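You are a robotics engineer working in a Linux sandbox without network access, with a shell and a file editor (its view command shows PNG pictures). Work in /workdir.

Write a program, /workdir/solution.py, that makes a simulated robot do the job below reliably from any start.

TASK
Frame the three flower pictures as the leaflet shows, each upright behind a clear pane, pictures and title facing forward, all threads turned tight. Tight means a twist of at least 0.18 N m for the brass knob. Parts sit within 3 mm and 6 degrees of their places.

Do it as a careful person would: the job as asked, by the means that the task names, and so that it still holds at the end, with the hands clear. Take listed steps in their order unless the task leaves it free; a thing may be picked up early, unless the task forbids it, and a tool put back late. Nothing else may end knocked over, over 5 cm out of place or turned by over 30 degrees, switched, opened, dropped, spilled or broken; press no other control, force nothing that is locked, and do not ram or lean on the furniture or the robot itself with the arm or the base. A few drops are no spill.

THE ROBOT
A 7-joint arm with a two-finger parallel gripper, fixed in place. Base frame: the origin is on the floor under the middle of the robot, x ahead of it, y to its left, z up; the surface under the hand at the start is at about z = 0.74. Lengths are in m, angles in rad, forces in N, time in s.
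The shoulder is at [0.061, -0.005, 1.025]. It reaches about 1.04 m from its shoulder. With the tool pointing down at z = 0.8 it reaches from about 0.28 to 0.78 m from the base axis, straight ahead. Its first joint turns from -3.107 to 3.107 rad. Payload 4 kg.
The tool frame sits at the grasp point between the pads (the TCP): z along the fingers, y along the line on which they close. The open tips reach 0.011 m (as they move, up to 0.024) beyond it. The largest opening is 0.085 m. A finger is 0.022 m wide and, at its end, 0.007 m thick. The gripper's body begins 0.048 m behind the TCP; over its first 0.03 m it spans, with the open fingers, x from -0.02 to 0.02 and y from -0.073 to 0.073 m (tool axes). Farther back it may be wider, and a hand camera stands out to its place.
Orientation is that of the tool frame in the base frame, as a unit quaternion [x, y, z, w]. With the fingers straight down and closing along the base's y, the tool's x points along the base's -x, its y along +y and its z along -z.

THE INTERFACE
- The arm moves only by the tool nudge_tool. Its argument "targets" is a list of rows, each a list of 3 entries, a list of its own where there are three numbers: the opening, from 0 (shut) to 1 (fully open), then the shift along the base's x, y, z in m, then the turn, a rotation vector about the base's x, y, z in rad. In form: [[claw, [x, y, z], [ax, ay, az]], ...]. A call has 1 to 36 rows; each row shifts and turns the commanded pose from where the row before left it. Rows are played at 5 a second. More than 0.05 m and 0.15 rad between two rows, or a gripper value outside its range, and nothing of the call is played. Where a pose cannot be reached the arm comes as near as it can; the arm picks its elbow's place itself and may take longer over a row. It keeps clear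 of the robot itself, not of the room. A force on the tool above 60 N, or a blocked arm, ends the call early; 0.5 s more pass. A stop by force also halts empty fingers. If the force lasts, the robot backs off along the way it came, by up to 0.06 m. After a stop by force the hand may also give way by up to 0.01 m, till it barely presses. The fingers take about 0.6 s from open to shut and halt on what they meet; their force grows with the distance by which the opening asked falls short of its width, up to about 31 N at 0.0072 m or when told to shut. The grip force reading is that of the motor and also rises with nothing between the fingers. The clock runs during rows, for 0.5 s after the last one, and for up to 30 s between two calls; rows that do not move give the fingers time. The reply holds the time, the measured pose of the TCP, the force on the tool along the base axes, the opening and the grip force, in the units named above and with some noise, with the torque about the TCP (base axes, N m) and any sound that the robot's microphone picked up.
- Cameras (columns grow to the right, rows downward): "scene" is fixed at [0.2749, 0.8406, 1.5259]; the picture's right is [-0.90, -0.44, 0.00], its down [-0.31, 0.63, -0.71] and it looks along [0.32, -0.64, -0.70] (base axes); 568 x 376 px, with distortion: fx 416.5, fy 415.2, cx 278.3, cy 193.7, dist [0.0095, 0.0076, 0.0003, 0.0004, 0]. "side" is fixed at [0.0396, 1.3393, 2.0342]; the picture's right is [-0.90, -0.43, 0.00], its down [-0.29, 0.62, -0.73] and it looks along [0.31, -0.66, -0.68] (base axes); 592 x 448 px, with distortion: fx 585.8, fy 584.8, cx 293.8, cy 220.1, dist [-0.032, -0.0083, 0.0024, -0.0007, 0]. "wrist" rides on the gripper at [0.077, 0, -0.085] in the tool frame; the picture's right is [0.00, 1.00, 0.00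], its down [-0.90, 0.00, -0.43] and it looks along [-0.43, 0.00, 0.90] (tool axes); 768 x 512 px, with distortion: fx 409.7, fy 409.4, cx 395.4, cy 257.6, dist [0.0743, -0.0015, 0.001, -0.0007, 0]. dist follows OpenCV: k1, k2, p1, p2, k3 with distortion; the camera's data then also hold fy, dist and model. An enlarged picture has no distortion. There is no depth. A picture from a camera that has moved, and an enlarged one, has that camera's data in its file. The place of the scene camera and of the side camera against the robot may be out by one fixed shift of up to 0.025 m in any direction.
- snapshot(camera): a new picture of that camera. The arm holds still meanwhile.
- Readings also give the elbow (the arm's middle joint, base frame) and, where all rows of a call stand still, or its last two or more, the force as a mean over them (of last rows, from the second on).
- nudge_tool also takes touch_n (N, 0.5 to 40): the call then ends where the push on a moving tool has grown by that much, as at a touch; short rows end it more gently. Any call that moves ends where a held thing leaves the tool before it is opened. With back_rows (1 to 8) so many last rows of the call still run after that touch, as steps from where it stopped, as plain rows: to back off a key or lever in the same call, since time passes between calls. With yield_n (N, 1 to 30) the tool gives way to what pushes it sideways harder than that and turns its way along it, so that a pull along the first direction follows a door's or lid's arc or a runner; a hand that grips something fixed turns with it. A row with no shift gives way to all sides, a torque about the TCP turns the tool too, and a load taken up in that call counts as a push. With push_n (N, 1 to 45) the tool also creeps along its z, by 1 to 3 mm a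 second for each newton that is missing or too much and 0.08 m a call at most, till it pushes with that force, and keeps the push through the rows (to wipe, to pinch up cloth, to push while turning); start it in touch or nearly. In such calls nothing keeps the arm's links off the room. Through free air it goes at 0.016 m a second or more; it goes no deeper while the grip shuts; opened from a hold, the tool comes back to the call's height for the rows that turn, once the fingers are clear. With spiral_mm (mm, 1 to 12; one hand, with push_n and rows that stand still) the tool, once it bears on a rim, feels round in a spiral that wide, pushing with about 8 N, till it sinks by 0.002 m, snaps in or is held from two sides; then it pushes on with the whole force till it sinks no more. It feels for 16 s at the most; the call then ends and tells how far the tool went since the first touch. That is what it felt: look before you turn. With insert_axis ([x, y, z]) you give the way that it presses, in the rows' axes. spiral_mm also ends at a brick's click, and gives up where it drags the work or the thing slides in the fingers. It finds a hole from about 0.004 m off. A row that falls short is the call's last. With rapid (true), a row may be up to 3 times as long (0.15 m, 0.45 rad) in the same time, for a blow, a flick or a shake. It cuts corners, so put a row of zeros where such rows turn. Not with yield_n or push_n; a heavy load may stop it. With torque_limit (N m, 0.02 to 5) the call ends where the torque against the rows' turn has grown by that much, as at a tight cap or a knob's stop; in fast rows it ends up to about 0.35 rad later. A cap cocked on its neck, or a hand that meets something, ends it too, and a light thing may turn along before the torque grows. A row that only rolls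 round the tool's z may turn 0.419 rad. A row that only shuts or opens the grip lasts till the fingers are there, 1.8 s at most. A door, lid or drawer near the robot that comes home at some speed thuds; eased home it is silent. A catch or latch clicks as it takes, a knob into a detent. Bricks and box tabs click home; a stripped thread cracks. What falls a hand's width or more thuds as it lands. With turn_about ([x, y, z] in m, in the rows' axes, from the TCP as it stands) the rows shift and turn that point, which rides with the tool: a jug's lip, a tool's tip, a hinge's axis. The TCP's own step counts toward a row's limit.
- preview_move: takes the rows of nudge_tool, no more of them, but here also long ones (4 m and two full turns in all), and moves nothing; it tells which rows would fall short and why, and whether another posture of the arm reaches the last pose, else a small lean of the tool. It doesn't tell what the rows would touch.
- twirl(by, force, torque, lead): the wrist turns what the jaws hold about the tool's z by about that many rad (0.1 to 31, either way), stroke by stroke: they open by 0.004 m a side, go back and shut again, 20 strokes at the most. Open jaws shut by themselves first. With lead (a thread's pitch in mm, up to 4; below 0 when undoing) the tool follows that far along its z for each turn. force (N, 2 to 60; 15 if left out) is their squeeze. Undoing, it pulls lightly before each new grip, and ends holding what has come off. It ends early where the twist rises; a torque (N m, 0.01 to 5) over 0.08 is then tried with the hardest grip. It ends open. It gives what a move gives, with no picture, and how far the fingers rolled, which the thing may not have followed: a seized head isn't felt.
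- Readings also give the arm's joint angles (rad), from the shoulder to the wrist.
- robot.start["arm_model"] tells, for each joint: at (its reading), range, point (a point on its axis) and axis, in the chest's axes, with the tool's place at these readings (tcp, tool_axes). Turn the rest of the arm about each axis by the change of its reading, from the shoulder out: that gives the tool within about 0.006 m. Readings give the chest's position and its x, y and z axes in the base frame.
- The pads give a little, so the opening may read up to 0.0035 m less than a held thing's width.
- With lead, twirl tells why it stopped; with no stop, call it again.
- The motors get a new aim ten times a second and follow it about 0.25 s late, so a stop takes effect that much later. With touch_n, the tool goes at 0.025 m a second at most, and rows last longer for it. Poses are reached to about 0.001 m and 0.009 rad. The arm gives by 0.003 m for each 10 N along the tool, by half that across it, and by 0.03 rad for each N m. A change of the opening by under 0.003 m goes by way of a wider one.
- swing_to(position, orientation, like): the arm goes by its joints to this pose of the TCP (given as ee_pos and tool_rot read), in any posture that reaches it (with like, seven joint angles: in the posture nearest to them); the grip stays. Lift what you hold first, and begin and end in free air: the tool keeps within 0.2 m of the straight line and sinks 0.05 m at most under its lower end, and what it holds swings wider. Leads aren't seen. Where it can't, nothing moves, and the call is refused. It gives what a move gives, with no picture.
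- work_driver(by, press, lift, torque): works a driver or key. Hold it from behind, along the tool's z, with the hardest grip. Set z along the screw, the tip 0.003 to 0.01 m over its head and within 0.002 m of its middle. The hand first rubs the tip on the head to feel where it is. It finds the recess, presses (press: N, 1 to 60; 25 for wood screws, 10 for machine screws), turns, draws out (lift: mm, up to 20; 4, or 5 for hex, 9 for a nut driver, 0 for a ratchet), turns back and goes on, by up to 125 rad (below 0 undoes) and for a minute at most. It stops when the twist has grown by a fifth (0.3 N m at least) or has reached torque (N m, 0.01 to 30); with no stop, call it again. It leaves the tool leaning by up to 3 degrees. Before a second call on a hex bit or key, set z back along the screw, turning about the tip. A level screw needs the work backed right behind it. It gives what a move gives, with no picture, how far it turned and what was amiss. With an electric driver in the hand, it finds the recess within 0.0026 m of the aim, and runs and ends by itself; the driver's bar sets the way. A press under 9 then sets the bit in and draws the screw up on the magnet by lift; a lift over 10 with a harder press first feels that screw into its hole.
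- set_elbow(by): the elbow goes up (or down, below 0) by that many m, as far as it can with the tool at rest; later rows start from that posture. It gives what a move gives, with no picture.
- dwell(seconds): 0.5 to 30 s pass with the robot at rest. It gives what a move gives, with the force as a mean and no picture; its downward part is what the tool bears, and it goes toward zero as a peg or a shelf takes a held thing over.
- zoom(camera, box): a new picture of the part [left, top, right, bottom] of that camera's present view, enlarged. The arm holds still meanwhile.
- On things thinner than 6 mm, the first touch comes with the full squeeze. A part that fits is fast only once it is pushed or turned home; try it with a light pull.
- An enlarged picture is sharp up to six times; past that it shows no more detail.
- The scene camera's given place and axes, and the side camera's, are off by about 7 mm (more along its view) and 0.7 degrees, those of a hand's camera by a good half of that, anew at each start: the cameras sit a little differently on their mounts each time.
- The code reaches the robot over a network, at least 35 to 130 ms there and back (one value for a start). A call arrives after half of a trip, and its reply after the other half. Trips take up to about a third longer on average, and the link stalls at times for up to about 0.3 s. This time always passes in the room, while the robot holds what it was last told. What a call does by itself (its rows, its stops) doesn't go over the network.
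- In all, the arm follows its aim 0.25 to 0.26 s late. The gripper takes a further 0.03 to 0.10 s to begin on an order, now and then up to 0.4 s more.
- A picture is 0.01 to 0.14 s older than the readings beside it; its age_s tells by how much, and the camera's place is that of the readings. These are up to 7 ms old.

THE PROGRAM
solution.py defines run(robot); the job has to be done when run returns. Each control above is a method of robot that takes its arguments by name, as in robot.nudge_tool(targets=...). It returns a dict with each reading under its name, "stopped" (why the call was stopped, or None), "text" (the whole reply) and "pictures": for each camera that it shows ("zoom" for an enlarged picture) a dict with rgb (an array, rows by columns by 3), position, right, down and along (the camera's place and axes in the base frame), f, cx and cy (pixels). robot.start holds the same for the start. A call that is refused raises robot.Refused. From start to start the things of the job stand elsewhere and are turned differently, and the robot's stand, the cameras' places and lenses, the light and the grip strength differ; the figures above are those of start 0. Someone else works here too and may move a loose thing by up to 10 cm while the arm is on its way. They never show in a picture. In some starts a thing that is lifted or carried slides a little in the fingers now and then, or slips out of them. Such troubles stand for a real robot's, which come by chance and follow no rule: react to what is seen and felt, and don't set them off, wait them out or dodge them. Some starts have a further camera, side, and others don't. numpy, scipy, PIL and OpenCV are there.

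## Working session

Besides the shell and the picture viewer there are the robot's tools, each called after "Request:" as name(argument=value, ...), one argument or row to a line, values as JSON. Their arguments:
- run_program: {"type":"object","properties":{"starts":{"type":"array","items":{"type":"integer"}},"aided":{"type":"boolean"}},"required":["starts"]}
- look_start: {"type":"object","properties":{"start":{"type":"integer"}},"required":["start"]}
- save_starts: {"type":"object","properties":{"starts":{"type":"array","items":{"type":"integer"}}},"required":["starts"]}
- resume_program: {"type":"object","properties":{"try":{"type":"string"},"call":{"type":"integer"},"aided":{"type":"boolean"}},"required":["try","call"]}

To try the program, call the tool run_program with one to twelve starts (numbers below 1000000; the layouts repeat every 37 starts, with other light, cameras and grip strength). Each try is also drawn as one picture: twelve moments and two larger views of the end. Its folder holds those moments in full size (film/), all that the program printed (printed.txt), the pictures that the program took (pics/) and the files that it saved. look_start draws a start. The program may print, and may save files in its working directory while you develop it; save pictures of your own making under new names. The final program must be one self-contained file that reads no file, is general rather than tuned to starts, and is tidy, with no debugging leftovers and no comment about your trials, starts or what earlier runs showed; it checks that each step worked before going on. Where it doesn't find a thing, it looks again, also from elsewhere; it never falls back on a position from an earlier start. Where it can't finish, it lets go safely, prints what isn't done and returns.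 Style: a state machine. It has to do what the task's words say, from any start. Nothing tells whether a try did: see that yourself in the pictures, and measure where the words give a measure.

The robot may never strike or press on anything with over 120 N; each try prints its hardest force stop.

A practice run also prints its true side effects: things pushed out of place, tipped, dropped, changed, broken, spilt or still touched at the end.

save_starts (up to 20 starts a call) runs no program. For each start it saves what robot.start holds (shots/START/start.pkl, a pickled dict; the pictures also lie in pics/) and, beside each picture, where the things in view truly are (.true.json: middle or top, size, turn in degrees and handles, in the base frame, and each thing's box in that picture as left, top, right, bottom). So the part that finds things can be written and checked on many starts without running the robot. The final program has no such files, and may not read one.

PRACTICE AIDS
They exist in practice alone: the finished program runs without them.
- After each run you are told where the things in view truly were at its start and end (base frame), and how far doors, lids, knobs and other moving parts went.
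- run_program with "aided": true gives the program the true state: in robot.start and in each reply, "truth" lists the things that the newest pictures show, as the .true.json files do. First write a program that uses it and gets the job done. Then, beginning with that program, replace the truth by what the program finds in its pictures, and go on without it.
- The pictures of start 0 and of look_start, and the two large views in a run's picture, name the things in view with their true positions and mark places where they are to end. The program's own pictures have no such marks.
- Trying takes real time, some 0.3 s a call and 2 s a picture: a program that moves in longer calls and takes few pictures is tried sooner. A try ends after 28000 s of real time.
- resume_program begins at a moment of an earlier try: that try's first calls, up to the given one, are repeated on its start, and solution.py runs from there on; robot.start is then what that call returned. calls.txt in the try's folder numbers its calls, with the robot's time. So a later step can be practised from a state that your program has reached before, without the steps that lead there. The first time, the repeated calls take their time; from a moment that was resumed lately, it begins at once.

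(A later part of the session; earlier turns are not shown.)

```bash
cd /workdir && cat src/g_job.py | head -c 29000
```

```text
# ---------------------------------------------------------------------------------- turning a knob

PITCH = 0.001
THREAD_START = 0.0063   # how far above its seat a knob is when the thread takes it
FIRM, TIGHT = 0.30, 0.21    # N m: the twist aimed at, and the least that will do where the pads slip before that


class Thread:
    """A knob on its rod, turned by rolling the tool, which may lean a little against the rod."""
    SWEEP = 2.4                             # rad to each side of the wrist's middle
    HEAD = (tip_reach(0.025) - 0.007) * Z   # where the knob's head belongs in the tool frame

    def __init__(self, arm, target, height):
        self.arm, self.target, self.height = arm, target, height
        self.width = arm.opening
        self.light_grip = self.width - 0.052 / max(arm.reply["grasp_force"], 20)
        self.level = arm.pose[:3, 1]        # the line on which the fingers close square to the rod
        self.twists = []                    # the highest of each stroke with the hardest grip

    def error(self):
        """From the point between the pads to the knob's head."""
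        return apply(self.target, (0.006 + max(self.height, 0.0)) * Z) - apply(self.arm.pose, self.HEAD)

    def wind_back(self, wrist_angle):
        """Lets go, rolls back till the wrist stands at this angle, and centres the fingers on the knob."""
        arm = self.arm
        arm.grip(self.width + 0.012)
        before = self.error()
        arm.roll(arm.wrist_angle - wrist_angle)
        arm.play([arm.row((before + self.error()) / 2)])
        note("   back", before * 1e3, self.error() * 1e3, arm.wrist_angle)

    def turn_down(self):
        """Turns the knob with a light grip, as far as the wrist goes; tells whether that ended early."""
        arm, before = self.arm, self.arm.pose
        arm.grip(self.light_grip)
        by = max(arm.wrist_angle + self.SWEEP, 0.4)
        stopped = arm.roll(by, shift=-PITCH * by / (2 * np.pi) * Z * (self.height > 0), torque_limit=0.12)
        turned = (turn_between(before, arm.pose) @ before[:3, 2] + 0.5) % (2 * np.pi) - 0.5
        self.height -= PITCH * turned / (2 * np.pi)
        note("   down", by, turned, self.height * 1e3, self.error() * 1e3, arm.reply["wrist_force"], arm.reply["torque"], arm.opening, arm.reply["grasp_force"], stopped)
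        return bool(stopped)

    def has_taken(self):
        """Tries with a light pull whether the thread holds the knob."""
        arm, before = self.arm, self.arm.pose
        taken = arm.feel(shifted(before, 0.008 * Z), 3, 0.0015) and distance(before, arm.pose) < 0.004
        note("pull", taken, off(before, arm.pose, pose(before[:3, 3])), arm.reply["wrist_force"])
        return taken

    def swivel(self, by):
        """Turns the tool about the rod, and gives the twist with which the knob holds against that."""
        arm, count = self.arm, int(abs(by) / 0.14) + 1
        lever = arm.pose[:3, :3] @ self.HEAD
        arm.play([arm.row(spin=by / count * Z)] * count, turn_about=lever.tolist())
        if np.linalg.norm(self.error()) > 0.005:
            raise Setback("the fingers have strayed from the knob")
        return arm.reply["torque"][2] - np.cross(lever, arm.reply["wrist_force"])[2]

    def tighten(self):
        """Turns the knob in small steps with the hardest grip and lets go; gives the highest twist."""
        arm = self.arm
        closing = arm.pose[:3, 1]
        past = np.arctan2(np.cross(self.level, closing) @ arm.pose[:3, 2], self.level @ closing)
        options = arm.wrist_angle + (past + np.pi / 2) % np.pi - np.pi / 2 + np.array([-np.pi, 0, np.pi])
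        self.wind_back(options[np.abs(options - 0.2).argmin()])
        square, twists, highest = arm.pose, [], 0.0
        self.swivel(0.32)
        arm.grip(0.0)
        while highest < FIRM and len(twists) < (16 if highest > 0.07 else 6):
            twists.append(self.swivel(-0.04))
            highest = max(highest, sum(twists[-3:]) / 3)
        note("   firm", np.array(twists), highest, self.error() * 1e3, arm.reply["wrist_force"], arm.reply["torque"], arm.opening)
        arm.grip(self.width + 0.012)
        self.swivel(turn_between(arm.pose, square)[2])
        return highest


# ---------------------------------------------------------------------------------- the job

LOOKING_CLAW = 0.022    # with the fingers so, they hide little and their edges show the camera's mounting
# Ways of looking: the point looked at, its distance, and the tool's bearing and tilt in degrees.
BOARD_LOOKS = (((-0.06, -0.25, 0), 0.40, 0, 25), ((-0.02, 0, 0.02), 0.32, 75, 50), ((-0.06, 0, 0), 0.40, 0, 25),
               ((-0.06, 0.24, 0), 0.40, 15, 30), ((-0.02, 0.02, 0.02), 0.30, -35, 10))
FOOT_LOOKS = (((-0.02, -0.06, 0.05), 0.34, 0, 45), ((-0.02, 0.06, 0.05), 0.34, 45, 45))
ROUND_LOOKS = (((-0.07, 0, 0), 0.36, 0, 25), ((-0.04, -0.08, 0), 0.36, 65, 55), ((-0.09, 0, 0), 0.36, 0, 60),
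               ((-0.04, 0.08, 0), 0.36, -65, 55), ((-0.07, 0, 0), 0.36, 0, -10))
FRAME_LOOKS = (((-0.02, 0.03, 0.09), 0.34, 0, 75), ((-0.02, -0.03, 0.09), 0.36, 0, 45))
LOOSE_THINGS = Boxes.spanning((-0.33, 0.2, -0.5, 0.5, 0, 0.12))     # room kept for parts whose place is not known
DITHER = ((0, 0), (-0.0015, 0), (0.0015, 0), (0, 0.0015), (0, -0.0015))    # along the pads and across them
MOST_EFFORTS = 30       # plans and setbacks on the way to one place
MOST_VIEWS = 24         # in one search
MOST_STROKES = 10       # with the hardest grip, on one knob


class Job:
    """A state machine: each state is a method that does one step, checks it and gives the next state."""

    def __init__(self, robot):
        self.robot = robot
        self.arm = Arm(robot)
        self.room = None
        self.views = []             # of the wrist camera, since things last changed
        self.focus = None           # where a part was lost
        self.transfer = None
        self.held = None            # the held part's pose in the tool frame
        self.misses = 0             # of the opening, with the part that is held
        self.aside = np.zeros(3)    # by which the aim is moved after a miss
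        self.foot_in_doubt = False
        self.thread = None          # the knob that is being turned
        self.tight = []             # the places of the knobs that are tight
        self.troubles = []          # poses of the tool at which a step has failed
        self.faults = []            # what is amiss with the finished frame
        self.efforts = 0
        self.fewest_open = len(PLACES)
        self.reason = None

    def run(self):
        state = self.locate
        while state:
            try:
                state = state()
            except (Setback, self.robot.Refused) as setback:
                state = self.after(setback)

    def after(self, setback):
        self.efforts, self.reason = self.efforts + 1, str(setback)
        return self.recover if self.efforts <= MOST_EFFORTS + 4 * (self.held is not None) else self.give_up

    # Finding things.

    def locate(self):
        """Finds the board and the leaflet roughly."""
        for views in self.overviews():
            match, board = find_board(views, self.arm.shoulder)
            seen, share = fit_outline(PLAIN_FIXTURE, board, views, [0.02] * 3 + [0.01, 0.01, 0.03],
                                      [0.012, 0.008, 0.006, 0.004, 0.003])
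            contrast, leaflet = find_leaflet(views, seen)
            note("locate", match, share, contrast, leaflet[:3, 3])
            if match > 0.3 and share > SEEN and contrast > 0.1:
                self.room = Room(board, leaflet)
                return self.survey
        raise Setback("the framing board and the leaflet were not found")

    def overviews(self):
        """Views of the whole table: from each fixed camera, then from the hand held high."""
        for camera in sorted(self.robot.start["pictures"].keys() - {"wrist"}):
            yield [View(self.robot.snapshot(camera=camera)["pictures"][camera], np.zeros(6))]
        arm, views = self.arm, []
        arm.rise()
        for bearing in (-1.0, -0.35, 0.35, 1.0):
            arm.swing(np.array([bearing, -0.2, 0, 1.3, 0, 1.3, 0]))
            views.append(arm.look())
        yield views

    def look_from(self, tool):
        self.arm.travel(tool, self.wide_berth())
        return self.arm.look()

    def wide_berth(self):
        """Readies the hand for looking, and gives what it has to keep clear of meanwhile."""
        self.arm.claw = LOOKING_CLAW
        return self.room.obstacles() + LOOSE_THINGS.at(self.room.board)

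    def look_at(self, frame, looks):
        return [self.look_from(stance(self.arm, self.wide_berth(), frame, *look)) for look in looks]

    def scout(self, count):
        """Takes more views, of the places that those at hand show least."""
        for _ in range(count):
            self.views.append(self.look_from(vantage(self.arm, self.room, self.wide_berth(), self.views,
                                                     *self.room.hiding_places(self.focus))))

    def survey(self):
        """Measures the board, the foot and the mounting of the wrist camera."""
        room = self.room
        self.views = self.look_at(room.board, BOARD_LOOKS)
        room.board = find_board(self.views, self.arm.shoulder)[1]
        share = room.measure(self.views)
        note("survey", share, self.arm.mount * 1e3, room.tint)
        if share < SEEN:
            self.room = None
            raise Setback("the framing board could not be measured")
        self.scout(3)
        return self.search

    def search(self):
        """Finds the missing parts in the views at hand, or looks for them from more places."""
        room = self.room
        if self.views:
            room.take_stock(self.views, 0.68 if len(self.views) < MOST_VIEWS / 2 else 0.5, self.focus)
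        missing = room.missing()
        if not missing:
            self.focus = None
            return self.choose
        self.reason = "not found: " + ", ".join(kind.name for kind in missing)
        note(self.reason)
        if len(self.views) >= MOST_VIEWS:
            return self.give_up
        if self.focus is not None and len(self.views) < 2 and any(kind.stands for kind in missing):
            self.views += self.look_at(room.level(pose(self.focus)), ROUND_LOOKS)
        else:
            self.scout(2)
        return self.search

    def lose(self, *parts):
        """Forgets where these parts are, so that they are looked for."""
        self.room.parts = [part for part in self.room.parts if part not in parts]
        self.views, self.focus = [], np.r_[parts[0].pose[:2, 3], self.room.board[2, 3] + 0.02] if parts else None

    def check_foot(self):
        """Measures the foot anew from two sides; it lies loose and may have slid."""
        room = self.room
        where, share = room.fit_foot(self.look_at(room.foot, FOOT_LOOKS), 40)
        note("check foot", share, off(room.foot, where))
        if share < SEEN:
            raise Setback("the foot is not where it was")
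        if room.slide_to(where) > 0.0008:
            room.move_foot(where)
        self.foot_in_doubt = False
        return self.choose

    # Taking a part.

    def open_places(self):
        return [place for place in PLACES if place in self.room.unfilled() or place.kind is KNOB and place not in self.tight]

    def choose(self):
        """Plans the next pick and put, in the leaflet's order."""
        arm, room, places = self.arm, self.room, self.open_places()
        if len(places) < self.fewest_open:
            self.fewest_open, self.efforts, self.troubles, arm.wary = len(places), 0, [], False
        if self.efforts > MOST_EFFORTS:
            return self.give_up
        if self.foot_in_doubt:
            return self.check_foot
        if room.missing():
            return self.search
        if not places:
            return self.inspect
        place, self.efforts = places[0], self.efforts + 1
        if place not in room.unfilled():
            return self.reach_for_knob
        early = early_transfer(arm, room, self.troubles) if place is PLACES[0] else None
        self.transfer = t = early or next_transfer(arm, room, place, self.troubles)
        if t is None:
            self.lose(*room.loose(place.kind))
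            raise Setback(f"there is no way to take the {place.kind.name}")
        note("plan", "EARLY" if early else "", t.part.kind.name, apply(inverse(room.board), t.part.pose[:3, 3]), "to", apply(inverse(room.board), t.target[:3, 3]), "tilt", t.grasp.tilt, "cost", float(t.cost), "fall", float(t.fall), t.grasp.play)
        return self.approach

    def approach(self):
        """Goes near the part and sees whether it is still there."""
        arm, room, t = self.arm, self.room, self.transfer
        part, arm.claw = t.part, t.grasp.opening
        self.troubles.append(t.pick)
        arm.travel(backed(t.pick, STANDOFF), room.obstacles(), then=[t.pick, shifted(t.pick, LIFT * Z)])
        view = arm.look()
        seen, share = room.refit(part, view)
        note("seen", share, off(part.pose, seen, room.level(part.pose)))
        if share > SEEN:
            part.pose, planned = seen, part.pose
            if angle(planned, seen) > 0.2:
                self.troubles.pop()
                return self.choose
        elif len(self.troubles) < 3 or share < 0.3:
            self.lose(part)
            self.views = [view]
            raise Setback(f"the {part.kind.name} is not where it was")
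        return self.grasp

    def take(self, tool):
        """Goes in by feel and grips the part; backs out again where that fails."""
        arm, t = self.arm, self.transfer
        met = arm.close_in(tool, -tool[:3, 2], (0.045, 0.028, 0.012, 0))
        note("at grasp", met, off(tool, arm.pose), arm.reply["wrist_force"])
        if not met and t.grasp.press:
            arm.feel(backed(tool, -t.grasp.press), 3, 0.0015)
            note("pressed", off(tool, arm.pose), arm.reply["wrist_force"])
        if not met:
            arm.grip(t.grasp.width - 0.008)
            arm.grip(0.0 if arm.opening > t.grasp.width - 0.004 else arm.claw)
        note("gripped", arm.opening, arm.reply["grasp_force"], off(tool, arm.pose), arm.reply["wrist_force"])
        if not self.holding():
            arm.grip(t.grasp.opening)
            self.lose(*self.room.loose_near(t.part))
            arm.move(backed(tool, STANDOFF), step=0.025)
            raise Setback(f"the fingers missed the {t.part.kind.name}")

    def grasp(self):
        """Grips the part and lifts it."""
        arm, t = self.arm, self.transfer
        self.take(t.pick)
        slip = inverse(arm.pose) @ t.pick
        self.held = twist(np.r_[slip[:3, 3] * (1, 0, 1), turn_between(pose(), slip) * Y]) @ inverse(t.grasp.tool)
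        if t.grasp.press:
            arm.play([arm.row(0.004 * Z)])
        self.lift(self.hanging_free(arm.pose, LIFT))
        self.troubles.pop()
        return self.carry

    def holding(self):
        return self.arm.claw == 0 and abs(self.arm.opening - self.transfer.grasp.width) < 0.004

    def check_hold(self):
        if not self.holding():
            raise Setback(f"the {self.transfer.part.kind.name} slipped out of the fingers")

    @property
    def load(self):
        return self.transfer.part.kind.solid.at(self.held)

    def hanging_free(self, tool, least):
        """The pose, at least so far above this one, at which the held part hangs free."""
        obstacles = self.room.obstacles(self.transfer.part)
        poses = [shifted(tool, rise * Z) for rise in np.arange(least, 0.2, 0.004)]
        return next((above for above in poses if self.load.at(above).clear_of(obstacles, 0.008)), poses[0])

    def lift(self, tool):
        """Raises the held part by feel. One that does not come is let go."""
        arm, t = self.arm, self.transfer
        if arm.feel(tool, 8) and self.holding():
            arm.grip(t.grasp.opening)
            self.foot_in_doubt = True
            raise Setback(f"the {t.part.kind.name} is stuck")
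        self.check_hold()

    # Setting it in.

    def carry(self):
        t, room = self.transfer, self.room
        tool, self.misses, self.aside = t.target @ inverse(self.held), 0, np.zeros(3)
        self.troubles.append(tool)
        self.arm.travel(self.hanging_free(tool, t.entry + 0.02), room.obstacles(t.part), self.load, then=[shifted(tool, t.fall * Z)])
        if t.place and t.place not in room.tried:
            room.tried.append(t.place)
        return self.align

    def align(self):
        """Sees how the part sits in the fingers now, and brings it right over its opening."""
        arm, t = self.arm, self.transfer
        self.check_hold()
        held = self.seen_in_hand()
        if held is not self.held:
            self.held, t.grasp = held, replace(t.grasp, tool=inverse(held))
            planner = Planner(arm, self.room, t.part, grasps=[t.grasp])
            falls = planner.endings(t.place)[2] if t.place else [0.0] * planner.has_room(t.target, 0)
            if len(falls) == 0:
                raise Setback(f"the {t.part.kind.name} has slid too far in the fingers")
            t.fall = falls[0]
            arm.move(self.above(t.entry + 0.022), step=0.02)
        for stops in ((0.011, 0.005), (0.0035,), (0.0025,)):
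            if arm.close_in(self.above(t.entry), Z, stops, self.end):
                return self.try_again
            note("over", *self.miss())
            if np.linalg.norm(self.offset()[:2]) < 0.0008:
                break
        return self.insert

    def seen_in_hand(self):
        """The held part's pose in the tool frame: the one known, unless the wrist camera clearly shows another."""
        arm, view = self.arm, self.arm.look()
        held, share = self.fit_held(view)
        if share > CLEARLY_SEEN and not self.misses and not self.differs(held):
            return self.held
        arm.move(shifted(arm.pose, self.room.foot[:3, :3] @ (-0.008, 0.008, 0.008)))
        view = arm.look().joined(view)
        held, share = self.fit_held(view)
        if share < CLEARLY_SEEN or self.misses:
            sideways = (-0.006, 0, 0.006) if self.transfer.part.kind is POST else (0,)
            slides = itertools.product(sideways, [0], (0.006, 0, -0.006, -0.012), [0], np.linspace(-0.24, 0.24, 7), [0])
            other, better = max((self.fit_held(view, slide) for slide in slides), key=lambda fit: fit[1])
            note("held?", better, off(self.held, other, self.held @ pose(self.transfer.part.kind.lower_end)))
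            if better > share + (0.1 if self.misses else 0.2):
                held, share = other, better
        return held if share > (SEEN if self.misses else 0.7) and self.differs(held) else self.held

    def fit_held(self, view, slide=None):
        """Fits the held part, which may have given way to its weight: it sinks between the pads or pivots on them."""
        kind, up = self.transfer.part.kind, unit(self.held[:3, 2] * (1, 0, 1))
        pads = pose(0.015 * Z, np.column_stack([np.cross(Y, up), Y, up]))
        start = pads @ twist(np.zeros(6) if slide is None else slide) @ inverse(pads) @ self.held
        spread = [0.003 if kind is POST else 0.0006, 0.0004, 0.003, 0.004, 0.02 if kind.stands else 0.04, 0.005]
        seen, share = fit_outline(kind, view.tool @ start, [view], spread, [0.004, 0.003, 0.002, 0.001, 0.001],
                                  self.room.blockers(self.transfer.part), view.tool @ pads)
        note("held", len(view.layers), share, "end", off(view.tool @ self.held, seen, view.tool @ self.held @ pose(kind.lower_end)), self.arm.opening) if slide is None else 0
        return inverse(view.tool) @ seen, share

    def differs(self, held):
        """Whether the held part's pose in the tool frame differs enough from the known one to matter."""
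        change = inverse(self.held) @ held
        shift = apply(change, self.transfer.part.kind.lower_end) - self.transfer.part.kind.lower_end
        return np.linalg.norm(shift * (1, 1, 0.5)) > (0.001 if self.misses else 0.002) or np.hypot(*change[:2, 2]) > 0.035

    @property
    def end(self):
        """The held part's lower end in the tool frame."""
        return apply(self.held, self.transfer.part.kind.lower_end)

    def above(self, height):
        """The tool's pose with the held part so far above its target."""
        return shifted(self.transfer.target, self.aside + height * Z) @ inverse(self.held)

    def offset(self):
        return apply(self.arm.pose, self.end) - apply(self.above(0), self.end)

    def lower(self, height, force, step):
        """Lowers the held part by feel to this height above its target; tells whether it met something."""
        met = self.arm.feel(self.above(height), force, step, self.end)
        note("lower", height, met, *self.miss())
        self.check_hold()
        return met

    def miss(self):
        return (self.offset() @ self.room.foot[:3, :3] * 1e3).round(1), (turn_between(self.above(0), self.arm.pose) * 1e3).round(), self.arm.reply["wrist_force"], self.arm.reply["torque"]

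    def insert(self):
        """Lowers the part; the height at which it meets something tells whether it went in."""
        t = self.transfer
        if t.part.kind is KNOB and t.place:
            met = self.lower(0.0, 3, 0.0015)
            return self.start_thread if met and (self.misses or self.offset()[2] < t.entry - 0.0017) else self.try_again
        if t.part.kind is RAIL and t.place:
            return self.work_in
        if t.entry < 0.02:
            self.lower(-0.003, 4, 0.0015)
            return self.release if self.offset()[2] < (t.entry / 2 or 0.009) else self.try_again
        if self.lower(t.entry - 0.008, 5, 0.002):
            return self.try_again
        if self.lower(t.fall or 0.007, 10, 0.005):
            return self.release if self.offset()[2] < max(t.entry / 2, 0.016) else self.try_again
        if not t.fall:
            self.lower(-0.003, 5, 0.0015)
        return self.release

    def work_in(self):
        """Lowers the rail. Where it bears on the tips or the shoulders of the rods, the hand feels round till it sinks."""
        arm, height = self.arm, np.inf
        self.lower(-0.003, 5, 0.002)
        while 0.005 < self.offset()[2] < height - 0.002:
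            height = self.offset()[2]
            arm.play([arm.row()] * 2, push_n=6, spiral_mm=3.5 if height > 0.019 else 2, insert_axis=[0, 0, -1])
            note("spiral", *self.miss(), arm.reply["stopped"])
            if self.offset()[2] < height - 0.002:
                self.aside = self.aside + self.offset() * (1, 1, 0)
            self.lower(-0.003, 5, 0.002)
        return self.release if self.offset()[2] < 0.019 else self.try_again

    def try_again(self):
        """Lifts the part off the rim that it met, and aims a little to the side."""
        t = self.transfer
        self.foot_in_doubt |= t.place is not None
        self.lift(self.above(max(t.entry + 0.02, self.offset()[2] + 0.01)))
        if self.misses + 1 == len(DITHER):
            raise Setback(f"the {t.part.kind.name} does not go in")
        self.misses += 1
        along, across = np.array(DITHER[self.misses]) * (3 if t.part.kind is RAIL else 1)
        closing = self.arm.pose[:3, 1]
        self.aside = along * np.cross(Z, closing) + across * closing
        return self.align

    def release(self):
        arm, t = self.arm, self.transfer
        arm.grip(t.grasp.opening)
        t.part.pose, t.part.place, self.held = t.target, t.place, None
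        arm.move(backed(arm.pose, STANDOFF), step=0.025)
        return self.verify

    def verify(self):
        """Sees whether the part sits where it was put, and whether the foot has stayed."""
        room, t, view = self.room, self.transfer, self.arm.look()
        seen, share = room.fit_upright(t.part.kind, t.target, [view], t.part)
        foot, foot_share = room.fit_foot([view])
        note("put", share, off(t.target, seen), "foot", foot_share, off(room.foot, foot), room.slide_to(foot))
        self.foot_in_doubt |= t.place is not None and (room.slide_to(foot) > 0.0015 or foot_share < 0.4)
        if share < 0.5 or distance(seen, t.target) > 0.003:
            self.lose(t.part)
            raise Setback(f"the {t.part.kind.name} is not where it was put")
        if t.part.unread:
            self.lose(t.part)
        self.troubles.pop()
        return self.choose

    # Turning a knob.

    def start_thread(self):
        """Gives the knob its first turn and tries whether the thread has taken it."""
        arm, t = self.arm, self.transfer
        self.thread, before = Thread(arm, t.target, THREAD_START), arm.wrist_angle
        self.thread.turn_down()
        if self.thread.has_taken():
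            t.part.pose, t.part.place, self.held = t.target, t.place, None
            return self.screw
        arm.roll(arm.wrist_angle - before)
        arm.grip(0.0)
        return self.try_again

    def screw(self):
        """One long stroke with a light grip, which cannot harm the thread."""
        self.thread.wind_back(Thread.SWEEP)
        stopped = self.thread.turn_down()
        return self.tighten if stopped or self.thread.height < -0.0004 else self.screw

    def tighten(self):
        """One short stroke with the hardest grip. Where the pads slip early, each further stroke gains a little."""
        twists = self.thread.twists
        twists.append(self.thread.tighten())
        if twists[-1] < 0.08 and len(twists) < MOST_STROKES:
            return self.screw
        if max(twists) < FIRM and sum(twist > TIGHT for twist in twists) < 3 and len(twists) < MOST_STROKES:
            return self.tighten
        if max(twists) < TIGHT:
            self.faults.append(f"a knob took a twist of {max(twists):.2f} N m only")
        self.tight.append(self.transfer.place)
        return self.release

    def reach_for_knob(self):
        """Comes back to a knob that sits on its rod and is not tight yet."""
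        arm, room, place = self.arm, self.room, self.open_places()[0]
        part, target = next(part for part in room.parts if part.place is place), room.target(place)
        indices = Planner(arm, room, part, self.troubles).endings(place)[0]
        if len(indices) == 0:
            raise Setback("there is no way to reach the knob")
        grasp = KNOB.grasps[indices[0]]
        self.transfer, arm.claw = Transfer(part, pose(), grasp, target, place, 0.0, 0.0), grasp.opening
        tool = shifted(target, 0.003 * Z) @ grasp.tool
        self.troubles.append(tool)
        arm.travel(backed(tool, STANDOFF), room.obstacles(), then=[tool])
        seen, share = room.fit_upright(KNOB, shifted(target, 0.003 * Z), [arm.look()], part)
        height = np.clip(seen[2, 3] - target[2, 3], 0, 0.006) if share > SEEN else 0.003
        self.take(shifted(target, height * Z) @ grasp.tool)
        self.thread = Thread(arm, target, height)
        return self.screw

    # When a step has failed.

    def recover(self):
        """Puts down what is held, or gets the hand clear and looks again."""
        arm, t = self.arm, self.transfer
        if self.room is None or self.room.tint is None:
            return self.locate
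        if self.held is not None and self.holding():
            return self.park
        if self.held is not None:
            t.part.pose, self.held = arm.pose @ self.held, None
            self.room.tumbled.add(t.part.kind)
            self.lose(*self.room.loose_near(t.part))
        self.foot_in_doubt |= arm.wary
        self.clear_hand()
        return self.choose

    def park(self):
        """Makes a free spot the held part's target."""
        t = self.transfer
        self.lift(self.hanging_free(self.arm.pose, 0.01))
        spot = Planner(self.arm, self.room, t.part, self.troubles, [replace(t.grasp, tool=inverse(self.held))]).parking()
        if spot is None:
            raise Setback(f"there is no room for the {t.part.kind.name}")
        t.target, t.place, t.fall = spot, None, 0.0
        return self.carry

    def clear_hand(self):
        """Opens the fingers if they are shut and takes the hand up out of the things."""
        arm = self.arm
        if arm.claw < arm.opening - 0.0005:
            arm.grip(min(FULL_OPENING, arm.opening + 0.016))
        if not hand(arm.opening).at(arm.pose).clear_of(self.room.obstacles(), 0.02):
            arm.play(arm.rows([backed(arm.pose, 0.05)]), touch_n=15)
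        lowest = hand(arm.opening).at(arm.pose).corners()[..., 2].min() - self.room.board[2, 3]
        if lowest < 0.14:
            arm.play(arm.rows([shifted(arm.pose, (0.14 - lowest) * Z)]), touch_n=15)

    # The end.

    def inspect(self):
        """Looks at the finished frame from the front, with the hand well clear of it."""
        room = self.room
        views = self.look_at(room.foot, FRAME_LOOKS)
        for part in room.parts:
            if part.kind in FRONTS:
                match, turned = room.front(part.kind, part.pose, views)
                n
```

```bash
cd /workdir && cat src/g_job.py | tail -c +29001
```

```text
ote("inspect", part.kind.name, match)
                good = match > 0.5 and angle(turned, part.pose) < 1
            else:
                seen, share = room.fit_upright(part.kind, part.pose, views, part)
                note("inspect", part.kind.name, share, off(part.pose, seen))
                good = part.kind is PANE or share > 0.4 and distance(seen, part.pose) < 0.003
            if not good:
                self.faults.append(f"the {part.kind.name} is not seen in its place")
        print("The frame is built" + (f", but {' and '.join(self.faults)}." if self.faults else "."))
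        return None

    def give_up(self):
        """Sets down what is still held, lets go and tells what is left."""
        arm, room = self.arm, self.room
        if self.held is not None and self.holding():
            arm.play(arm.rows([shifted(arm.pose, (room.board[2, 3] - arm.pose[2, 3]) * Z)]), touch_n=4)
        if room:
            self.clear_hand()
        print(f"Stopped: {self.reason}. Not done:", ", ".join(place.kind.name for place in (self.open_places() if room else PLACES)))
        return None


def run(robot):
    Job(robot).run()
```

```bash
cd /workdir && cat src/e_room.py
```

```text
# ---------------------------------------------------------------------------------- finding the board and the leaflet

BOARD_LEVEL = 0.752     # about; the survey measures it
BOARD_MIDDLE = np.array([(BOARD_SPAN[0] + BOARD_SPAN[1]) / 2, 0])


def find_board(views, shoulder):
    """The board's rough pose and how well it matches: a warm board on a cool table, with a dark foot on it."""
    cell = 0.008
    x, y, _ = plane(pose(), 0, BOARD_MIDDLE, (0.195, 0.435), cell).transpose(2, 0, 1)
    pattern = np.zeros((*x.shape, 3), np.float32)
    for (x0, x1, y0, y1), tint in ((BOARD_SPAN, (0.3, 0.66, -0.13)), (FOOT_SPAN, (-0.3, 0.5, 0.2))):
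        pattern[(x > x0) & (x < x1) & (y > y0) & (y < y1)] = tint
    points = plane(pose(), BOARD_LEVEL, shoulder[:2] + (0.4, 0), (1.05, 1.05), cell)
    total, count = 0, 0
    for view in views:
        tints, seen = tints_at(view, points)
        total, count = total + tints * seen[..., None], count + seen[..., None]
    image = total / np.maximum(count, 1)
    image = (image - np.median(image[count[..., 0] > 0], axis=0)) * (count > 0)
    weights = np.array([0.4, 1, 2], np.float32)
    image, size = np.clip(image * weights, -0.7, 0.7).astype(np.float32), np.array(image.shape[1::-1])
    best = (0.0, pose())
    for degrees in range(0, 360, 2):
        back = cv2.getRotationMatrix2D(((size - 1) / 2).tolist(), degrees, 1)
        turned = cv2.warpAffine(image, back, size.tolist(), flags=cv2.INTER_LINEAR | cv2.WARP_INVERSE_MAP)
        _, match, _, corner = cv2.minMaxLoc(cv2.matchTemplate(turned, pattern * weights, cv2.TM_CCOEFF_NORMED))
        column, row = back @ (*(corner + (np.array(x.shape[::-1]) - 1) / 2), 1)
        board = shifted(turn(Z, degrees), points[0, 0] + (row * cell, column * cell, 0)) @ pose((*-BOARD_MIDDLE, 0))
        if match > best[0] and apply(inverse(board), shoulder)[0] < BOARD_SPAN[0]:
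            best = (match, board)
    return best


def find_leaflet(views, board):
    """The leaflet's pose in the board's frame and by how much its white margin stands out."""
    x0, x1, y0, y1 = LEAFLET_SPAN
    rims = [np.vstack([np.linspace((a, c, 0), (b, d, 0), 10) for a, b, c, d in (
        (x0 + 0.02, x1 - 0.02, y0 - out, y0 - out), (x0 + 0.02, x1 - 0.02, y1 + out, y1 + out),
        (x0 - out, x0 - out, y0 + 0.02, y1 - 0.02), (x1 + out, x1 + out, y0 + 0.02, y1 - 0.02))])
        for out in (-0.006, 0.007)]
    shifts = plane(pose(), 0, (BOARD_SPAN[1] + 0.11, 0), (0.12, 0.25), 0.006).reshape(-1, 1, 3)
    best = (-np.inf, pose())
    for degrees in range(-30, 31, 2):
        lean, total, count = turn(Z, degrees) @ LEAFLET_LEAN, 0, 0
        for view in views:
            (inner, seen), (outer, too) = (tints_at(view, apply(board, apply(lean, rim) + shifts)) for rim in rims)
            total, count = total + np.clip(inner - outer, -0.3, 0.3)[..., 0] * (seen & too), count + (seen & too)
        contrast = (total / np.maximum(count, 1)).mean(1)
        if contrast.max() > best[0]:
            best = (contrast.max(), shifted(lean, shifts[contrast.argmax(), 0]))
    return best


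# ---------------------------------------------------------------------------------- the table top

SEEN = 0.55             # the share of its outline that must lie on edges for a thing to count as seen
CLEARLY_SEEN = 0.75
READ = 0.8              # how well a front must match
IN_STAND = [0.001, 0.002, 0.0003, 0.002, 0.005, 0.005]      # by how much a thing may be off: shifts, then turns
ON_TABLE = [0.004, 0.004, 0.0003, 0.002, 0.002, 0.03]
ON_ITS_FACE = [0.0003, 0.002, 0.002, 0.02, 0.003, 0.003]
REGION = dict(middle=(-0.05, 0), reach=(0.28, 0.50))    # where on the table parts are looked for


@dataclass(eq=False)
class Part:
    kind: Kind
    pose: np.ndarray
    place: Place = None     # set once the part sits in it
    unread: bool = False    # for a sheet whose front has not been seen, so that its top is not known

    @property
    def solid(self):
        return self.kind.solid.at(self.pose)

    @property
    def in_stand(self):
        return bool(self.kind.stands) and abs(self.pose[2, 2]) > 0.99


def extent(kind, where):
    """Half of the part's length along each axis of the frame in which its pose is given."""
    if kind is KNOB and where[2, 2] < 0.7:
        return np.array([0.015, 0.0125, 0.012])
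    return np.abs(where[:3, :3]) @ kind.size / 2


def rests(kind, lie, spot):
    """How a part may rest about a spot of the board's frame: flat on board or table, or aslant over the board's edge."""
    half = extent(kind, lie)
    corners = Boxes.of_size(2 * half).at(spot).corners()[0, :, :2]
    beyond = np.c_[BOARD_SPAN[::2] - corners, corners - BOARD_SPAN[1::2]]
    edge = beyond.max(0).argmax()
    flat, overhang, poses = shifted(spot, half[2] * Z) @ lie, beyond[:, edge].max(), []
    if beyond.mean(0).max() < 0.006:
        poses.append(flat)
    if beyond.min(0).max() > -0.012:
        poses.append(shifted(flat, TABLE_LEVEL * Z))
    if overhang > 0.016 and beyond[:, edge].min() < 0 and kind is not KNOB:
        outward = (-X, -Y, X, Y)[edge]
        hinge = pose(spot[:3, 3] - beyond[:, edge].mean() * outward)
        poses.append(hinge @ turn(np.cross(Z, outward), np.degrees(np.arcsin(-TABLE_LEVEL / overhang))) @ inverse(hinge) @ flat)
    return poses


def look_alikes(kind, where):
    """This pose and those near it: a sheet may lean in its slot, and a lying post has many parallel edges."""
    if kind.stands and abs(where[2, 2]) > 0.99:
        sole = pose(kind.lower_end * np.sign(where[2, 2]))
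        return [where @ sole @ turn(Y, lean) @ inverse(sole) for lean in (0, -2, 2, -4, 4)]
    if kind is not POST or abs(where[2, 2]) > 0.5:
        return [where]
    rolled = where @ turn(Z, 90)
    rolled = shifted(rolled, (extent(kind, rolled) - extent(kind, where)) * Z)
    return [shifted(lying, aside * np.cross(Z, where[:3, 2])) for lying in (where, rolled) for aside in (0, -0.004, 0.004, -0.008, 0.008)]


def likeness(stuff, tints):
    """From -1 to 1: how much these tints, taken against the board's, look like the stuff."""
    _, warmth, purple = np.moveaxis(tints, -1, 0)
    amount = (purple + 0.27 * warmth) / 0.15 if stuff == "walnut" else np.minimum(warmth / 0.5, -purple / 0.25)
    return 2 * np.clip(amount, 0, 1) - 1


def picture_match(view, where, blockers, front):
    """Up to 1: how well the colours on the front of a sheet match those of a picture."""
    z, y = np.meshgrid(np.linspace(0.042, -0.042, 36), np.linspace(0.038, -0.038, 30), indexing="ij")
    points = apply(where, np.stack([0 * y - 0.0015, y, z], -1))
    seen = view.sees(points.reshape(-1, 3), view.hand + blockers.apart_from(where)).reshape(6, 6, 5, 6).all((1, 3))
    if seen.mean() < 0.6:
        return 0.0
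    patches = tints_at(view, points)[0].reshape(6, 6, 5, 6, 3).mean((1, 3))[seen][:, 1:]
    patches -= patches.mean(0)
    return patches.ravel() @ unit((front[seen] - front[seen].mean(0)).ravel()) / np.hypot(np.linalg.norm(patches), 0.3)


def title_match(view, where, blockers):
    """Up to 1: how much the front of the plate is mottled with letters along its upper half, and plain below."""
    z, y = np.meshgrid((0.0053, 0.0038, 0.0023, -0.0033, -0.0043, -0.0053), np.linspace(0.027, -0.027, 108), indexing="ij")
    points = apply(where, np.stack([0 * y - 0.0015, y, z], -1))
    seen = view.sees(points.reshape(-1, 3), view.hand + blockers.apart_from(where)).reshape(2, -1)
    if seen[0].mean() < 0.5:
        return 0.0
    light = tints_at(view, points)[0][..., 0]
    ripple = np.abs(light - cv2.blur(light, (13, 1))).reshape(2, -1)
    letters, below = (np.median(band[visible]) if visible.mean() > 0.5 else 0.0 for band, visible in zip(ripple, seen))
    return letters / np.hypot(letters, 0.008 + below)


class Room:
    """What is known of the things on the table."""

    def __init__(self, board, leaflet):
        self.board = self.foot = board
        self.leaflet = leaflet      # in the board's frame
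        self.tint = None            # the board's
        self.parts = []
        self.unknown = []           # poses of sheets in stands that have not been told apart yet
        self.doubtful = []          # parts that were not seen well enough
        self.tried = []             # places to which a part has been brought
        self.tumbled = set()        # the kinds of which a part has been dropped
        self.random = np.random.default_rng(0)

    def things(self, without=None):
        """All that stands on the board or the table."""
        leaflet = LEAFLET.solid.grown(0.009).at(self.board @ self.leaflet)
        return sum((p.solid for p in self.parts if p is not without), FOOT_BODY.at(self.foot) + leaflet)

    def obstacles(self, without=None):
        return GROUND.at(self.board) + (STANDS.at(self.board) + self.things(without)).grown(0.001)

    def blockers(self, without=None, frame=True):
        """What hides edges."""
        ground = (GROUND[1:] + STANDS).grown(-0.001).at(self.board)
        return sum((p.solid for p in self.parts if p is not without and p.kind is not PANE and (frame or not p.place)),
                   ground + FOOT_BODY.grown(-0.0008).at(self.foot) if frame else ground)

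    def masks(self):
        """What hides the ground or could be taken for a part."""
        things = STANDS.at(self.board) + FOOT_BODY.at(self.foot) + LEAFLET.solid.at(self.board @ self.leaflet)
        things = sum((FERN.solid.at(where) for where in self.unknown), things)
        return sum((p.solid for p in self.parts if p.kind is not PANE), things).grown(0.0015)

    def missing(self):
        return Counter(place.kind for place in PLACES) - Counter(part.kind for part in self.parts)

    def target(self, place):
        return self.foot @ place.pose

    def unfilled(self):
        return [place for place in PLACES if all(part.place is not place for part in self.parts)]

    def loose(self, *kinds):
        return [part for part in self.parts if part.kind in kinds and part.place is None]

    def before(self, place):
        """The room as it will be when the first place of this kind has its turn."""
        room, turn_of = copy.copy(self), [p.kind for p in PLACES].index(place.kind)
        room.parts = [Part(p.kind, self.target(p), p) for p in PLACES[:turn_of]] + self.loose(*(p.kind for p in PLACES[turn_of:]))
        return room

    def level(self, where):
        """The board's axes at a pose's position."""
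        return pose(where[:3, 3], self.board[:3, :3])

    # Measuring the board and the foot.

    def measure(self, views):
        """Fits the board, the foot and the wrist camera's mounting; gives the share seen."""
        where, _ = fit_outline(PLAIN_FIXTURE, self.board, views, [0.01] * 3 + [0.0005, 0.0005, 0.03],
                               [0.014, 0.01, 0.008, 0.006, 0.004, 0.003, 0.002, 0.0015],
                               mount_spread=[0.004] * 3 + [0.005] * 3)
        self.board, share = fit_outline(FIXTURE, where, views, [0.003] * 3 + [0.0005, 0.0005, 0.005],
                                        [0.0015, 0.001, 0.001], mount_spread=[0.002] * 3 + [0.003] * 3)
        self.foot, leaflet = self.board, self.board @ self.leaflet
        leaflet, seen = fit_outline(LEAFLET, leaflet, views, [0.01, 0.01, 0.001, 0.005, 0.02, 0.03],
                                    [0.014, 0.01, 0.006, 0.004, 0.003, 0.002], self.blockers(), self.level(leaflet))
        note("leaflet", seen, off(self.board @ self.leaflet, leaflet, self.level(leaflet)))
        if seen > CLEARLY_SEEN:
            self.leaflet = inverse(self.board) @ leaflet
        samples = [tints_at(view, plane(self.board, 0, BOARD_MIDDLE, (0.16, 0.4), 0.01), self.masks()) for view in views]
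        self.tint = np.median(np.vstack([tints[seen] for tints, seen in samples]), axis=0)
        return share

    def frame(self):
        """The foot with the parts that sit on it, as one shape."""
        places = [p.place for p in self.parts if p.place and p.kind is not PANE]
        outlines = [p.kind.outline + np.r_[p.pose[:3, 3], 0, 0, 0, 0] for p in places if p.kind.stuff == "walnut"]
        return Shape(np.vstack([FOOT.outline, *outlines]), sum((p.kind.solid.at(p.pose) for p in places), FOOT.solid))

    def fit_foot(self, views, tries=1):
        """The foot's pose and the share seen; after the first try it is sought ever farther from where it was."""
        frame, blockers, fits = self.frame(), self.blockers(frame=False), []
        spread = np.array([0.005, 0.005, 0, 0, 0, 0.03])
        for far in np.linspace(0, 3, tries):
            start = max(fits, key=lambda fit: fit[1])[0] if len(fits) % 2 else self.foot
            reaches = ([0.01, 0.006, 0.004] if far else []) + [0.003, 0.002, 0.001]
            fits.append(fit_outline(frame, start @ twist(far * spread * self.random.uniform(-1, 1, 6)), views, spread, reaches, blockers))
            if fits[-1][1] > CLEARLY_SEEN:
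                break
        where, share = max(fits, key=lambda fit: fit[1])
        return fit_outline(Shape(FOOT.outline, frame.solid), where, views, spread / 5, [0.001] * 2, blockers)[0], share

    def slide_to(self, where):
        """How far the outer rods would move if the foot went to this pose."""
        return max(np.linalg.norm(apply(where, y * Y) - apply(self.foot, y * Y)) for y in (-ROD_Y, ROD_Y))

    def move_foot(self, where):
        for part in self.parts:
            if part.place:
                part.pose = where @ inverse(self.foot) @ part.pose
        self.foot = where

    # Finding parts.

    def take_stock(self, views, least_share, focus):
        """Adds the missing parts that the views show."""
        self.doubtful = []
        self.find_standing(views)
        self.find_placed(views, least_share)
        for kind in (RAIL, POST, KNOB):
            if kind in self.missing():
                self.find_lying(kind, views, least_share)
        for kind in (*FRONTS, PANE, PLATE):
            if kind in self.missing() and len(views) >= (14 if focus is None else 4):
                self.find_fallen(kind, views, least_share, focus)

    def refit(self, part, view):
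        """The pose of a loose part that is seen from near, and the share seen."""
        def fit(start):
            flat = part.kind.stands and not part.in_stand
            return fit_outline(part.kind, start, [view], ON_ITS_FACE if flat else IN_STAND if part.in_stand else ON_TABLE,
                               [0.004, 0.003, 0.002, 0.001, 0.001], self.blockers(part), None if flat else self.level(start))

        seen, share = fit(part.pose)
        if share < 0.65:
            other, better = max(map(fit, look_alikes(part.kind, part.pose)), key=lambda found: found[1])
            note("other?", share, better, off(seen, other, self.level(seen)))
            if better > share + 0.18:
                return other, better
        return seen, share

    def fit_upright(self, kind, start, views, without=None):
        """Fits a part that stands about so, and may sit too high."""
        return fit_outline(kind, start, views, [0.001, 0.001, 0.004, 0.01, 0.01, 0.03], [0.003, 0.002, 0.001, 0.001],
                           self.blockers(without))

    def find_placed(self, views, least_share):
        """A part that was lost on the way to its place may sit in it, or be stuck part of the way in."""
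        for place in self.tried:
            if place.kind in self.missing() and place in self.unfilled():
                kind, target = place.kind, self.target(place)
                fits = [self.fit_upright(kind, shifted(target, rise * Z), views) for rise in np.arange(0, place.entry + 0.003, 0.005)]
                where, share = max(fits, key=lambda fit: fit[1] + 0.15 * place.seats(target, fit[0]))
                note("placed?", kind.name, round(share, 2), off(target, where))
                if len(views) > 1 and share > least_share and np.linalg.norm((where - target)[:2, 3]) < 0.004:
                    self.parts.append(Part(kind, target, place) if place.seats(target, where) else Part(kind, where))

    def free_stands(self, kind, without=None):
        poses = [self.board @ pose((x, y, kind.size[2] / 2)) for x, y in kind.stands]
        return [where for where in poses if all(distance(where, p.pose) > 0.015 for p in self.parts if p is not without)]

    def standing(self, kind, views):
        """For each stand that is not known to be taken: the pose of such a sheet in it, and whether one shows there."""
        blockers, fits = self.blockers(), []
        for stand in self.free_stands(kind):
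            leans = [fit_outline(kind, start, views, IN_STAND, [0.002, 0.0015, 0.001], blockers) for start in look_alikes(kind, stand)]
            where, _ = max(leans, key=lambda fit: fit[1] - 0.5 * angle(fit[0], stand))
            fits.append((best_share(kind, where, views, blockers), where))
        note("standing", kind.name, [(round(share, 2), round(float(np.degrees(angle(w, self.board))))) for share, w in fits])
        return [(where, share > 0.45) for share, where in sorted(fits, key=lambda fit: -fit[0])]

    def find_standing(self, views):
        """Pictures are told by their fronts; once they are all known, the other sheets of their size are panes."""
        if PLATE in self.missing() and PLATE not in self.tumbled:
            self.parts += [Part(PLATE, where) for where, shows in self.standing(PLATE, views) if shows]
        sheets = self.standing(PANE, views) if self.missing().keys() & {PANE, *FRONTS} else []
        matches = [(*self.front(kind, where, views), kind, where) for where, _ in sheets for kind in FRONTS]
        note("fronts", [(round(float(m[0]), 2), m[2].name[:4]) for m in sorted(matches, key=lambda match: -match[0])[:5]])
        for match, turned, kind, where in sorted(matches, key=lambda found: -found[0]):
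            if match > READ and kind in self.missing():
                self.parts.append(Part(kind, turned))
                sheets = [sheet for sheet in sheets if sheet[0] is not where]
        self.unknown = [where for where, shows in sheets if shows]
        if not self.missing().keys() & FRONTS.keys():
            self.parts += [Part(PANE, where) for where in self.unknown[:self.missing()[PANE]]]
            self.unknown = []

    def front(self, kind, where, views):
        """How well, up to 1, the views show this kind's front on a sheet, and the sheet's pose turned to suit it."""
        blockers, best = self.blockers(), (0.0, where)
        for turned, view in itertools.product(where @ np.array(HALF_TURNS), views):
            if -turned[:3, 0] @ unit(view.eye - turned[:3, 3]) > (0.45 if kind is PLATE else 0.2):
                match = title_match(view, turned, blockers) if kind is PLATE else picture_match(view, turned, blockers, FRONTS[kind])
                best = max(best, (match, turned), key=lambda found: found[0])
        return best

    def likely_spots(self, kind, lie, views):
        """Where in the board's frame, and turned how, the views show a patch of the part's stuff and size."""
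        cell, half, masks = 0.003, extent(kind, lie), self.masks()
        points, total, count = plane(pose(), half[2], cell=cell, **REGION), 0, 0
        for view in views:
            tints, seen = tints_at(view, apply(self.board, points), masks)
            total, count = total + likeness(kind.stuff, tints - self.tint) * seen, count + seen
        image = (total / np.maximum(count, 1)).astype(np.float32)
        offsets = plane(pose(), 0, (0, 0), [np.hypot(*half[:2]) + 0.016] * 2, cell)
        turns = [turn(Z, degrees) for degrees in np.linspace(0, 180, round(8 + 500 * half[:2].max()), endpoint=False)]
        scores = []
        for yaw in turns:
            beyond = (np.abs(apply(inverse(yaw), offsets)[..., :2]) - half[:2]).max(-1)
            inner, ring = beyond < 0, (beyond > 0.004) & (beyond < 0.014)
            scores.append(cv2.filter2D(image, -1, np.float32(inner / inner.sum() - 0.5 * ring / ring.sum()),
                                       borderType=cv2.BORDER_CONSTANT))
        score, yaws = np.max(scores, axis=0), np.argmax(scores, axis=0)
        peaks = np.argwhere((score == cv2.dilate(score, np.ones((11, 11)))) & (score > 0.4))
        return [(score[i, j], shifted(turns[yaws[i, j]], points[i, j] * (1, 1, 0))) for i, j in peaks]

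    def looks_like(self, kind, where, views):
        """From -1 to 1: how much the views show the part's stuff along its middle."""
        axis = np.eye(3)[kind.size.argmax()] * kind.size.max()
        middle = circle(0.008 * Z, 0.007, 15)[:, :3] if kind is KNOB else np.linspace(-0.4 * axis, 0.4 * axis, 15)
        points, masks, values = apply(where, middle), self.masks(), []
        for view in views:
            tints = view.sample(view.log, view.project(points)[None])[0] @ TINTS
            values += list(likeness(kind.stuff, tints - self.tint)[view.sees(points, masks + view.hand)])
        return sum(values) / (len(values) + 3)

    def find_lying(self, kind, views, least_share):
        spots = [(score, lie, spot) for lie in kind.lies for score, spot in self.likely_spots(kind, lie, views)]
        fits = []
        for score, lie, spot in sorted(spots, key=lambda found: -found[0])[:20]:
            spins = range(0, 360, 45) if kind is KNOB and lie[2, 2] < 0.7 else [0]
            for start in (self.board @ rest for degrees in spins for rest in rests(kind, lie, spot @ turn(Z, degrees))):
                if any(share > CLEARLY_SEEN and not kind.solid.at(where).clear_of(kind.solid.at(start), 0)
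                       for where, share in fits) or self.looks_like(kind, start, views) < 0.1:
                    continue
                fits.append(self.fit_lying(kind, start, views, [0.008, 0.006, 0.004, 0.003, 0.002, 0.001]))
                note("  cand", kind.name, round(float(score), 2), apply(inverse(self.board), start[:3, 3]), start[2, :3], round(fits[-1][1], 2), off(start, fits[-1][0], self.level(start)), self.looks_like(kind, start, views), self.looks_like(kind, fits[-1][0], views)) if LOUD else 0
        for where, share in sorted(fits, key=lambda fit: -fit[1]):
            if share > 0.4 and kind in self.missing() and kind.solid.at(where).gap(self.obstacles()[2:]) > -0.012 \
                    and self.looks_like(kind, where, views) > 0.3:
                where, share = max((self.fit_lying(kind, start, views, [0.003, 0.002, 0.001, 0.001])
                                    for start in look_alikes(kind, where)), key=lambda fit: fit[1])
                share = (share + best_share(kind, where, views, self.blockers())) / 2
                note("found" if share > least_share else "weak", kind.name, round(share, 2), apply(inverse(self.board), where[:3, 3]))
                (self.parts if share > least_share else self.doubtful).append(Part(kind, where))

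    def fit_lying(self, kind, start, views, reaches):
        """Fits a part that rests about so. One that lies flat stays flat."""
        aslant = 0.3 < np.abs(start[:3, :3].T @ self.board[:3, 2]).max() < 0.9999 and kind is not KNOB
        spread = [0.006, 0.006] + ([0.003, 0.1, 0.1] if aslant else [0, 0, 0]) + [0.004 / extent(kind, start).max()]
        return fit_outline(kind, start, views, spread, reaches, self.blockers(), self.level(start))

    def find_fallen(self, kind, views, least_share, focus):
        """Looks for a sheet that has come to rest anyhow. A front that does not show is taken to face away."""
        near = self.board[:3, 3] if focus is None else focus
        views = sorted(views[-8:], key=lambda view: -view.sees(plane(self.level(pose(near)), 0, (0, 0), (0.1, 0.1), 0.05).reshape(-1, 3), view.hand).sum())[:6]
        things, fits = self.things(), []
        for start in self.likely_sheets(kind, [view.edge_map for view in views], near, 0.55 if focus is None else 0.3):
            if all(distance(start, where) > 0.005 for where, _ in fits):
                where, share = fit_outline(kind, start, views, [0.004] * 3 + [0.06] * 3, [0.005, 0.003, 0.002, 0.001, 0.001], self.blockers())
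                solid = kind.solid.at(where)
                note("  fallen?", share, apply(inverse(self.board), where[:3, 3]), where[2, :3], solid.gap(things), solid.gap(self.obstacles())) if LOUD else 0
                if solid.gap(things) > -0.003 and solid.gap(self.obstacles()) < 0.002:
                    fits.append((where, (share + best_share(kind, where, views, self.blockers())) / 2))
        note("fallen", kind.name, [(round(s, 2), apply(inverse(self.board), w[:3, 3]), w[2, :3].round(2)) for w, s in sorted(fits, key=lambda fit: -fit[1])[:3]])
        if fits:
            where, share = max(fits, key=lambda fit: fit[1])
            match, turned = (1.0, where) if kind is PANE else self.front(kind, where, views)
            if match < READ:
                eye = np.mean([view.eye for view in views], axis=0)
                turned = max(where @ np.array(HALF_TURNS), key=lambda a: a[:3, 0] @ (eye - a[:3, 3]) + a[2, 2])
            note("front", match)
            (self.parts if share > least_share else self.doubtful).append(Part(kind, turned, unread=match < READ))

    def likely_sheets(self, kind, maps, near, reach):
        """Rough poses of a sheet that has one of the straight edges in the views for a side, the best first."""
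        things, ground = self.things(), GROUND.grown(-0.003).at(self.board)
        edges = edges_in_space(maps, self.board[2, 3] + np.arange(TABLE_LEVEL, 0.17, 0.003), (0.018, kind.size.max() + 0.004),
                               lambda points: np.linalg.norm((points - near)[:, :2], axis=1) < reach)
        known, found = (things + STANDS.at(self.board)).grown(0.002), []
        for start, stop in [edge[1:] for edge in edges if known.hold(np.linspace(*edge[1:], 5)).mean() < 0.7][:80]:
            poses = sheets_along(kind.size, start, stop)
            poses = poses[~ground.hold(sheet_corners(kind.size, poses).reshape(-1, 3)).reshape(-1, 4).any(1)]
            support = sheet_support(maps, kind.size, poses)
            free = (i for i in np.argsort(-support)[:40] if kind.solid.at(poses[i]).gap(things) > -0.003)
            found += [(support[i], poses[i]) for i in itertools.islice(free, 1)]
        return [where for _, where in sorted(found, key=lambda item: -item[0])[:25]]

    def loose_near(self, part):
        """The part and the loose ones that lie round it."""
        return [part] + [p for p in self.parts if p is not part and not p.place and not p.kind.stands
                         and np.linalg.norm((p.pose - part.pose)[:2, 3]) < 0.1]

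    def hiding_places(self, focus):
        """Patches worth looking at for the missing parts: their middles, normals and weights."""
        missing, patches = self.missing(), []
        if missing.keys() - {PANE, PLATE, *FRONTS} or focus is not None:
            for point in plane(self.board, 0.015, cell=0.03, **REGION).reshape(-1, 3):
                outside = np.abs(apply(inverse(self.board), point)[:2] - BOARD_MIDDLE) - (0.2, 0.41)
                near = 0 if focus is None else 8 * np.exp(-np.sum((point - focus)[:2] ** 2) / 0.12 ** 2)
                patches.append((point, Z, (1 if outside.max() < 0 else 0.2) + near))
        patches += [(corner, Z, 40) for part in self.doubtful if part.kind in missing
                    for corner in part.kind.solid.at(shifted(part.pose, 0.002 * Z)).corners().reshape(-1, 3)[:8]]
        patches += [(corner, Z, 30) for place in self.unfilled() if place.kind in missing and place in self.tried
                    for corner in place.kind.solid.at(shifted(self.target(place), 0.002 * Z)).corners()[0, 1::2]]
        stands = self.unknown if missing.keys() & FRONTS.keys() and self.unknown else []
        stands = stands or [where for kind in missing if kind.stands for where in self.free_stands(kind)]
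        for where, side, y, z in itertools.product(stands, (-1, 1), (-0.03, 0.03), (-0.03, 0.04)):
            patches.append((apply(where, np.array([side * 0.003, y, z])), side * where[:3, 0], 12 if side < 0 else 1))
        return [np.array(column) for column in zip(*patches)]

    # Places for putting a part down.

    def spots(self, part):
        """Free stands or free places on the board, each with a cost."""
        kind, obstacles, found = part.kind, self.obstacles(part)[2:], []
        low, high = np.array(BOARD_SPAN[::2]) + 0.008, np.array(BOARD_SPAN[1::2]) - 0.008
        random, rests = np.random.default_rng(0), kind.lies if kind.stands else kind.alike
        for _ in range(2500):
            rest = turn(Z, 15 * random.integers(24)) @ rests[random.integers(len(rests))]
            half = extent(kind, rest)
            xy = random.uniform(low, high)
            if (xy - half[:2] > low).all() and (xy + half[:2] < high).all():
                spot = self.board @ shifted(rest, (*xy, half[2]))
                gap = kind.solid.at(spot).gap(obstacles)
                if gap > 0.012:
                    found.append((spot, 15 * (0.03 - gap)))
            if len(found) == 120:
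                break
        if not kind.stands:
            return found
        turns = HALF_TURNS if kind is PANE or part.unread else HALF_TURNS[:2]
        return [(spot, cost + 1.5) for spot, cost in found] \
            + [(where @ turned, 0.0) for where in self.free_stands(kind, part) for turned in turns]
```

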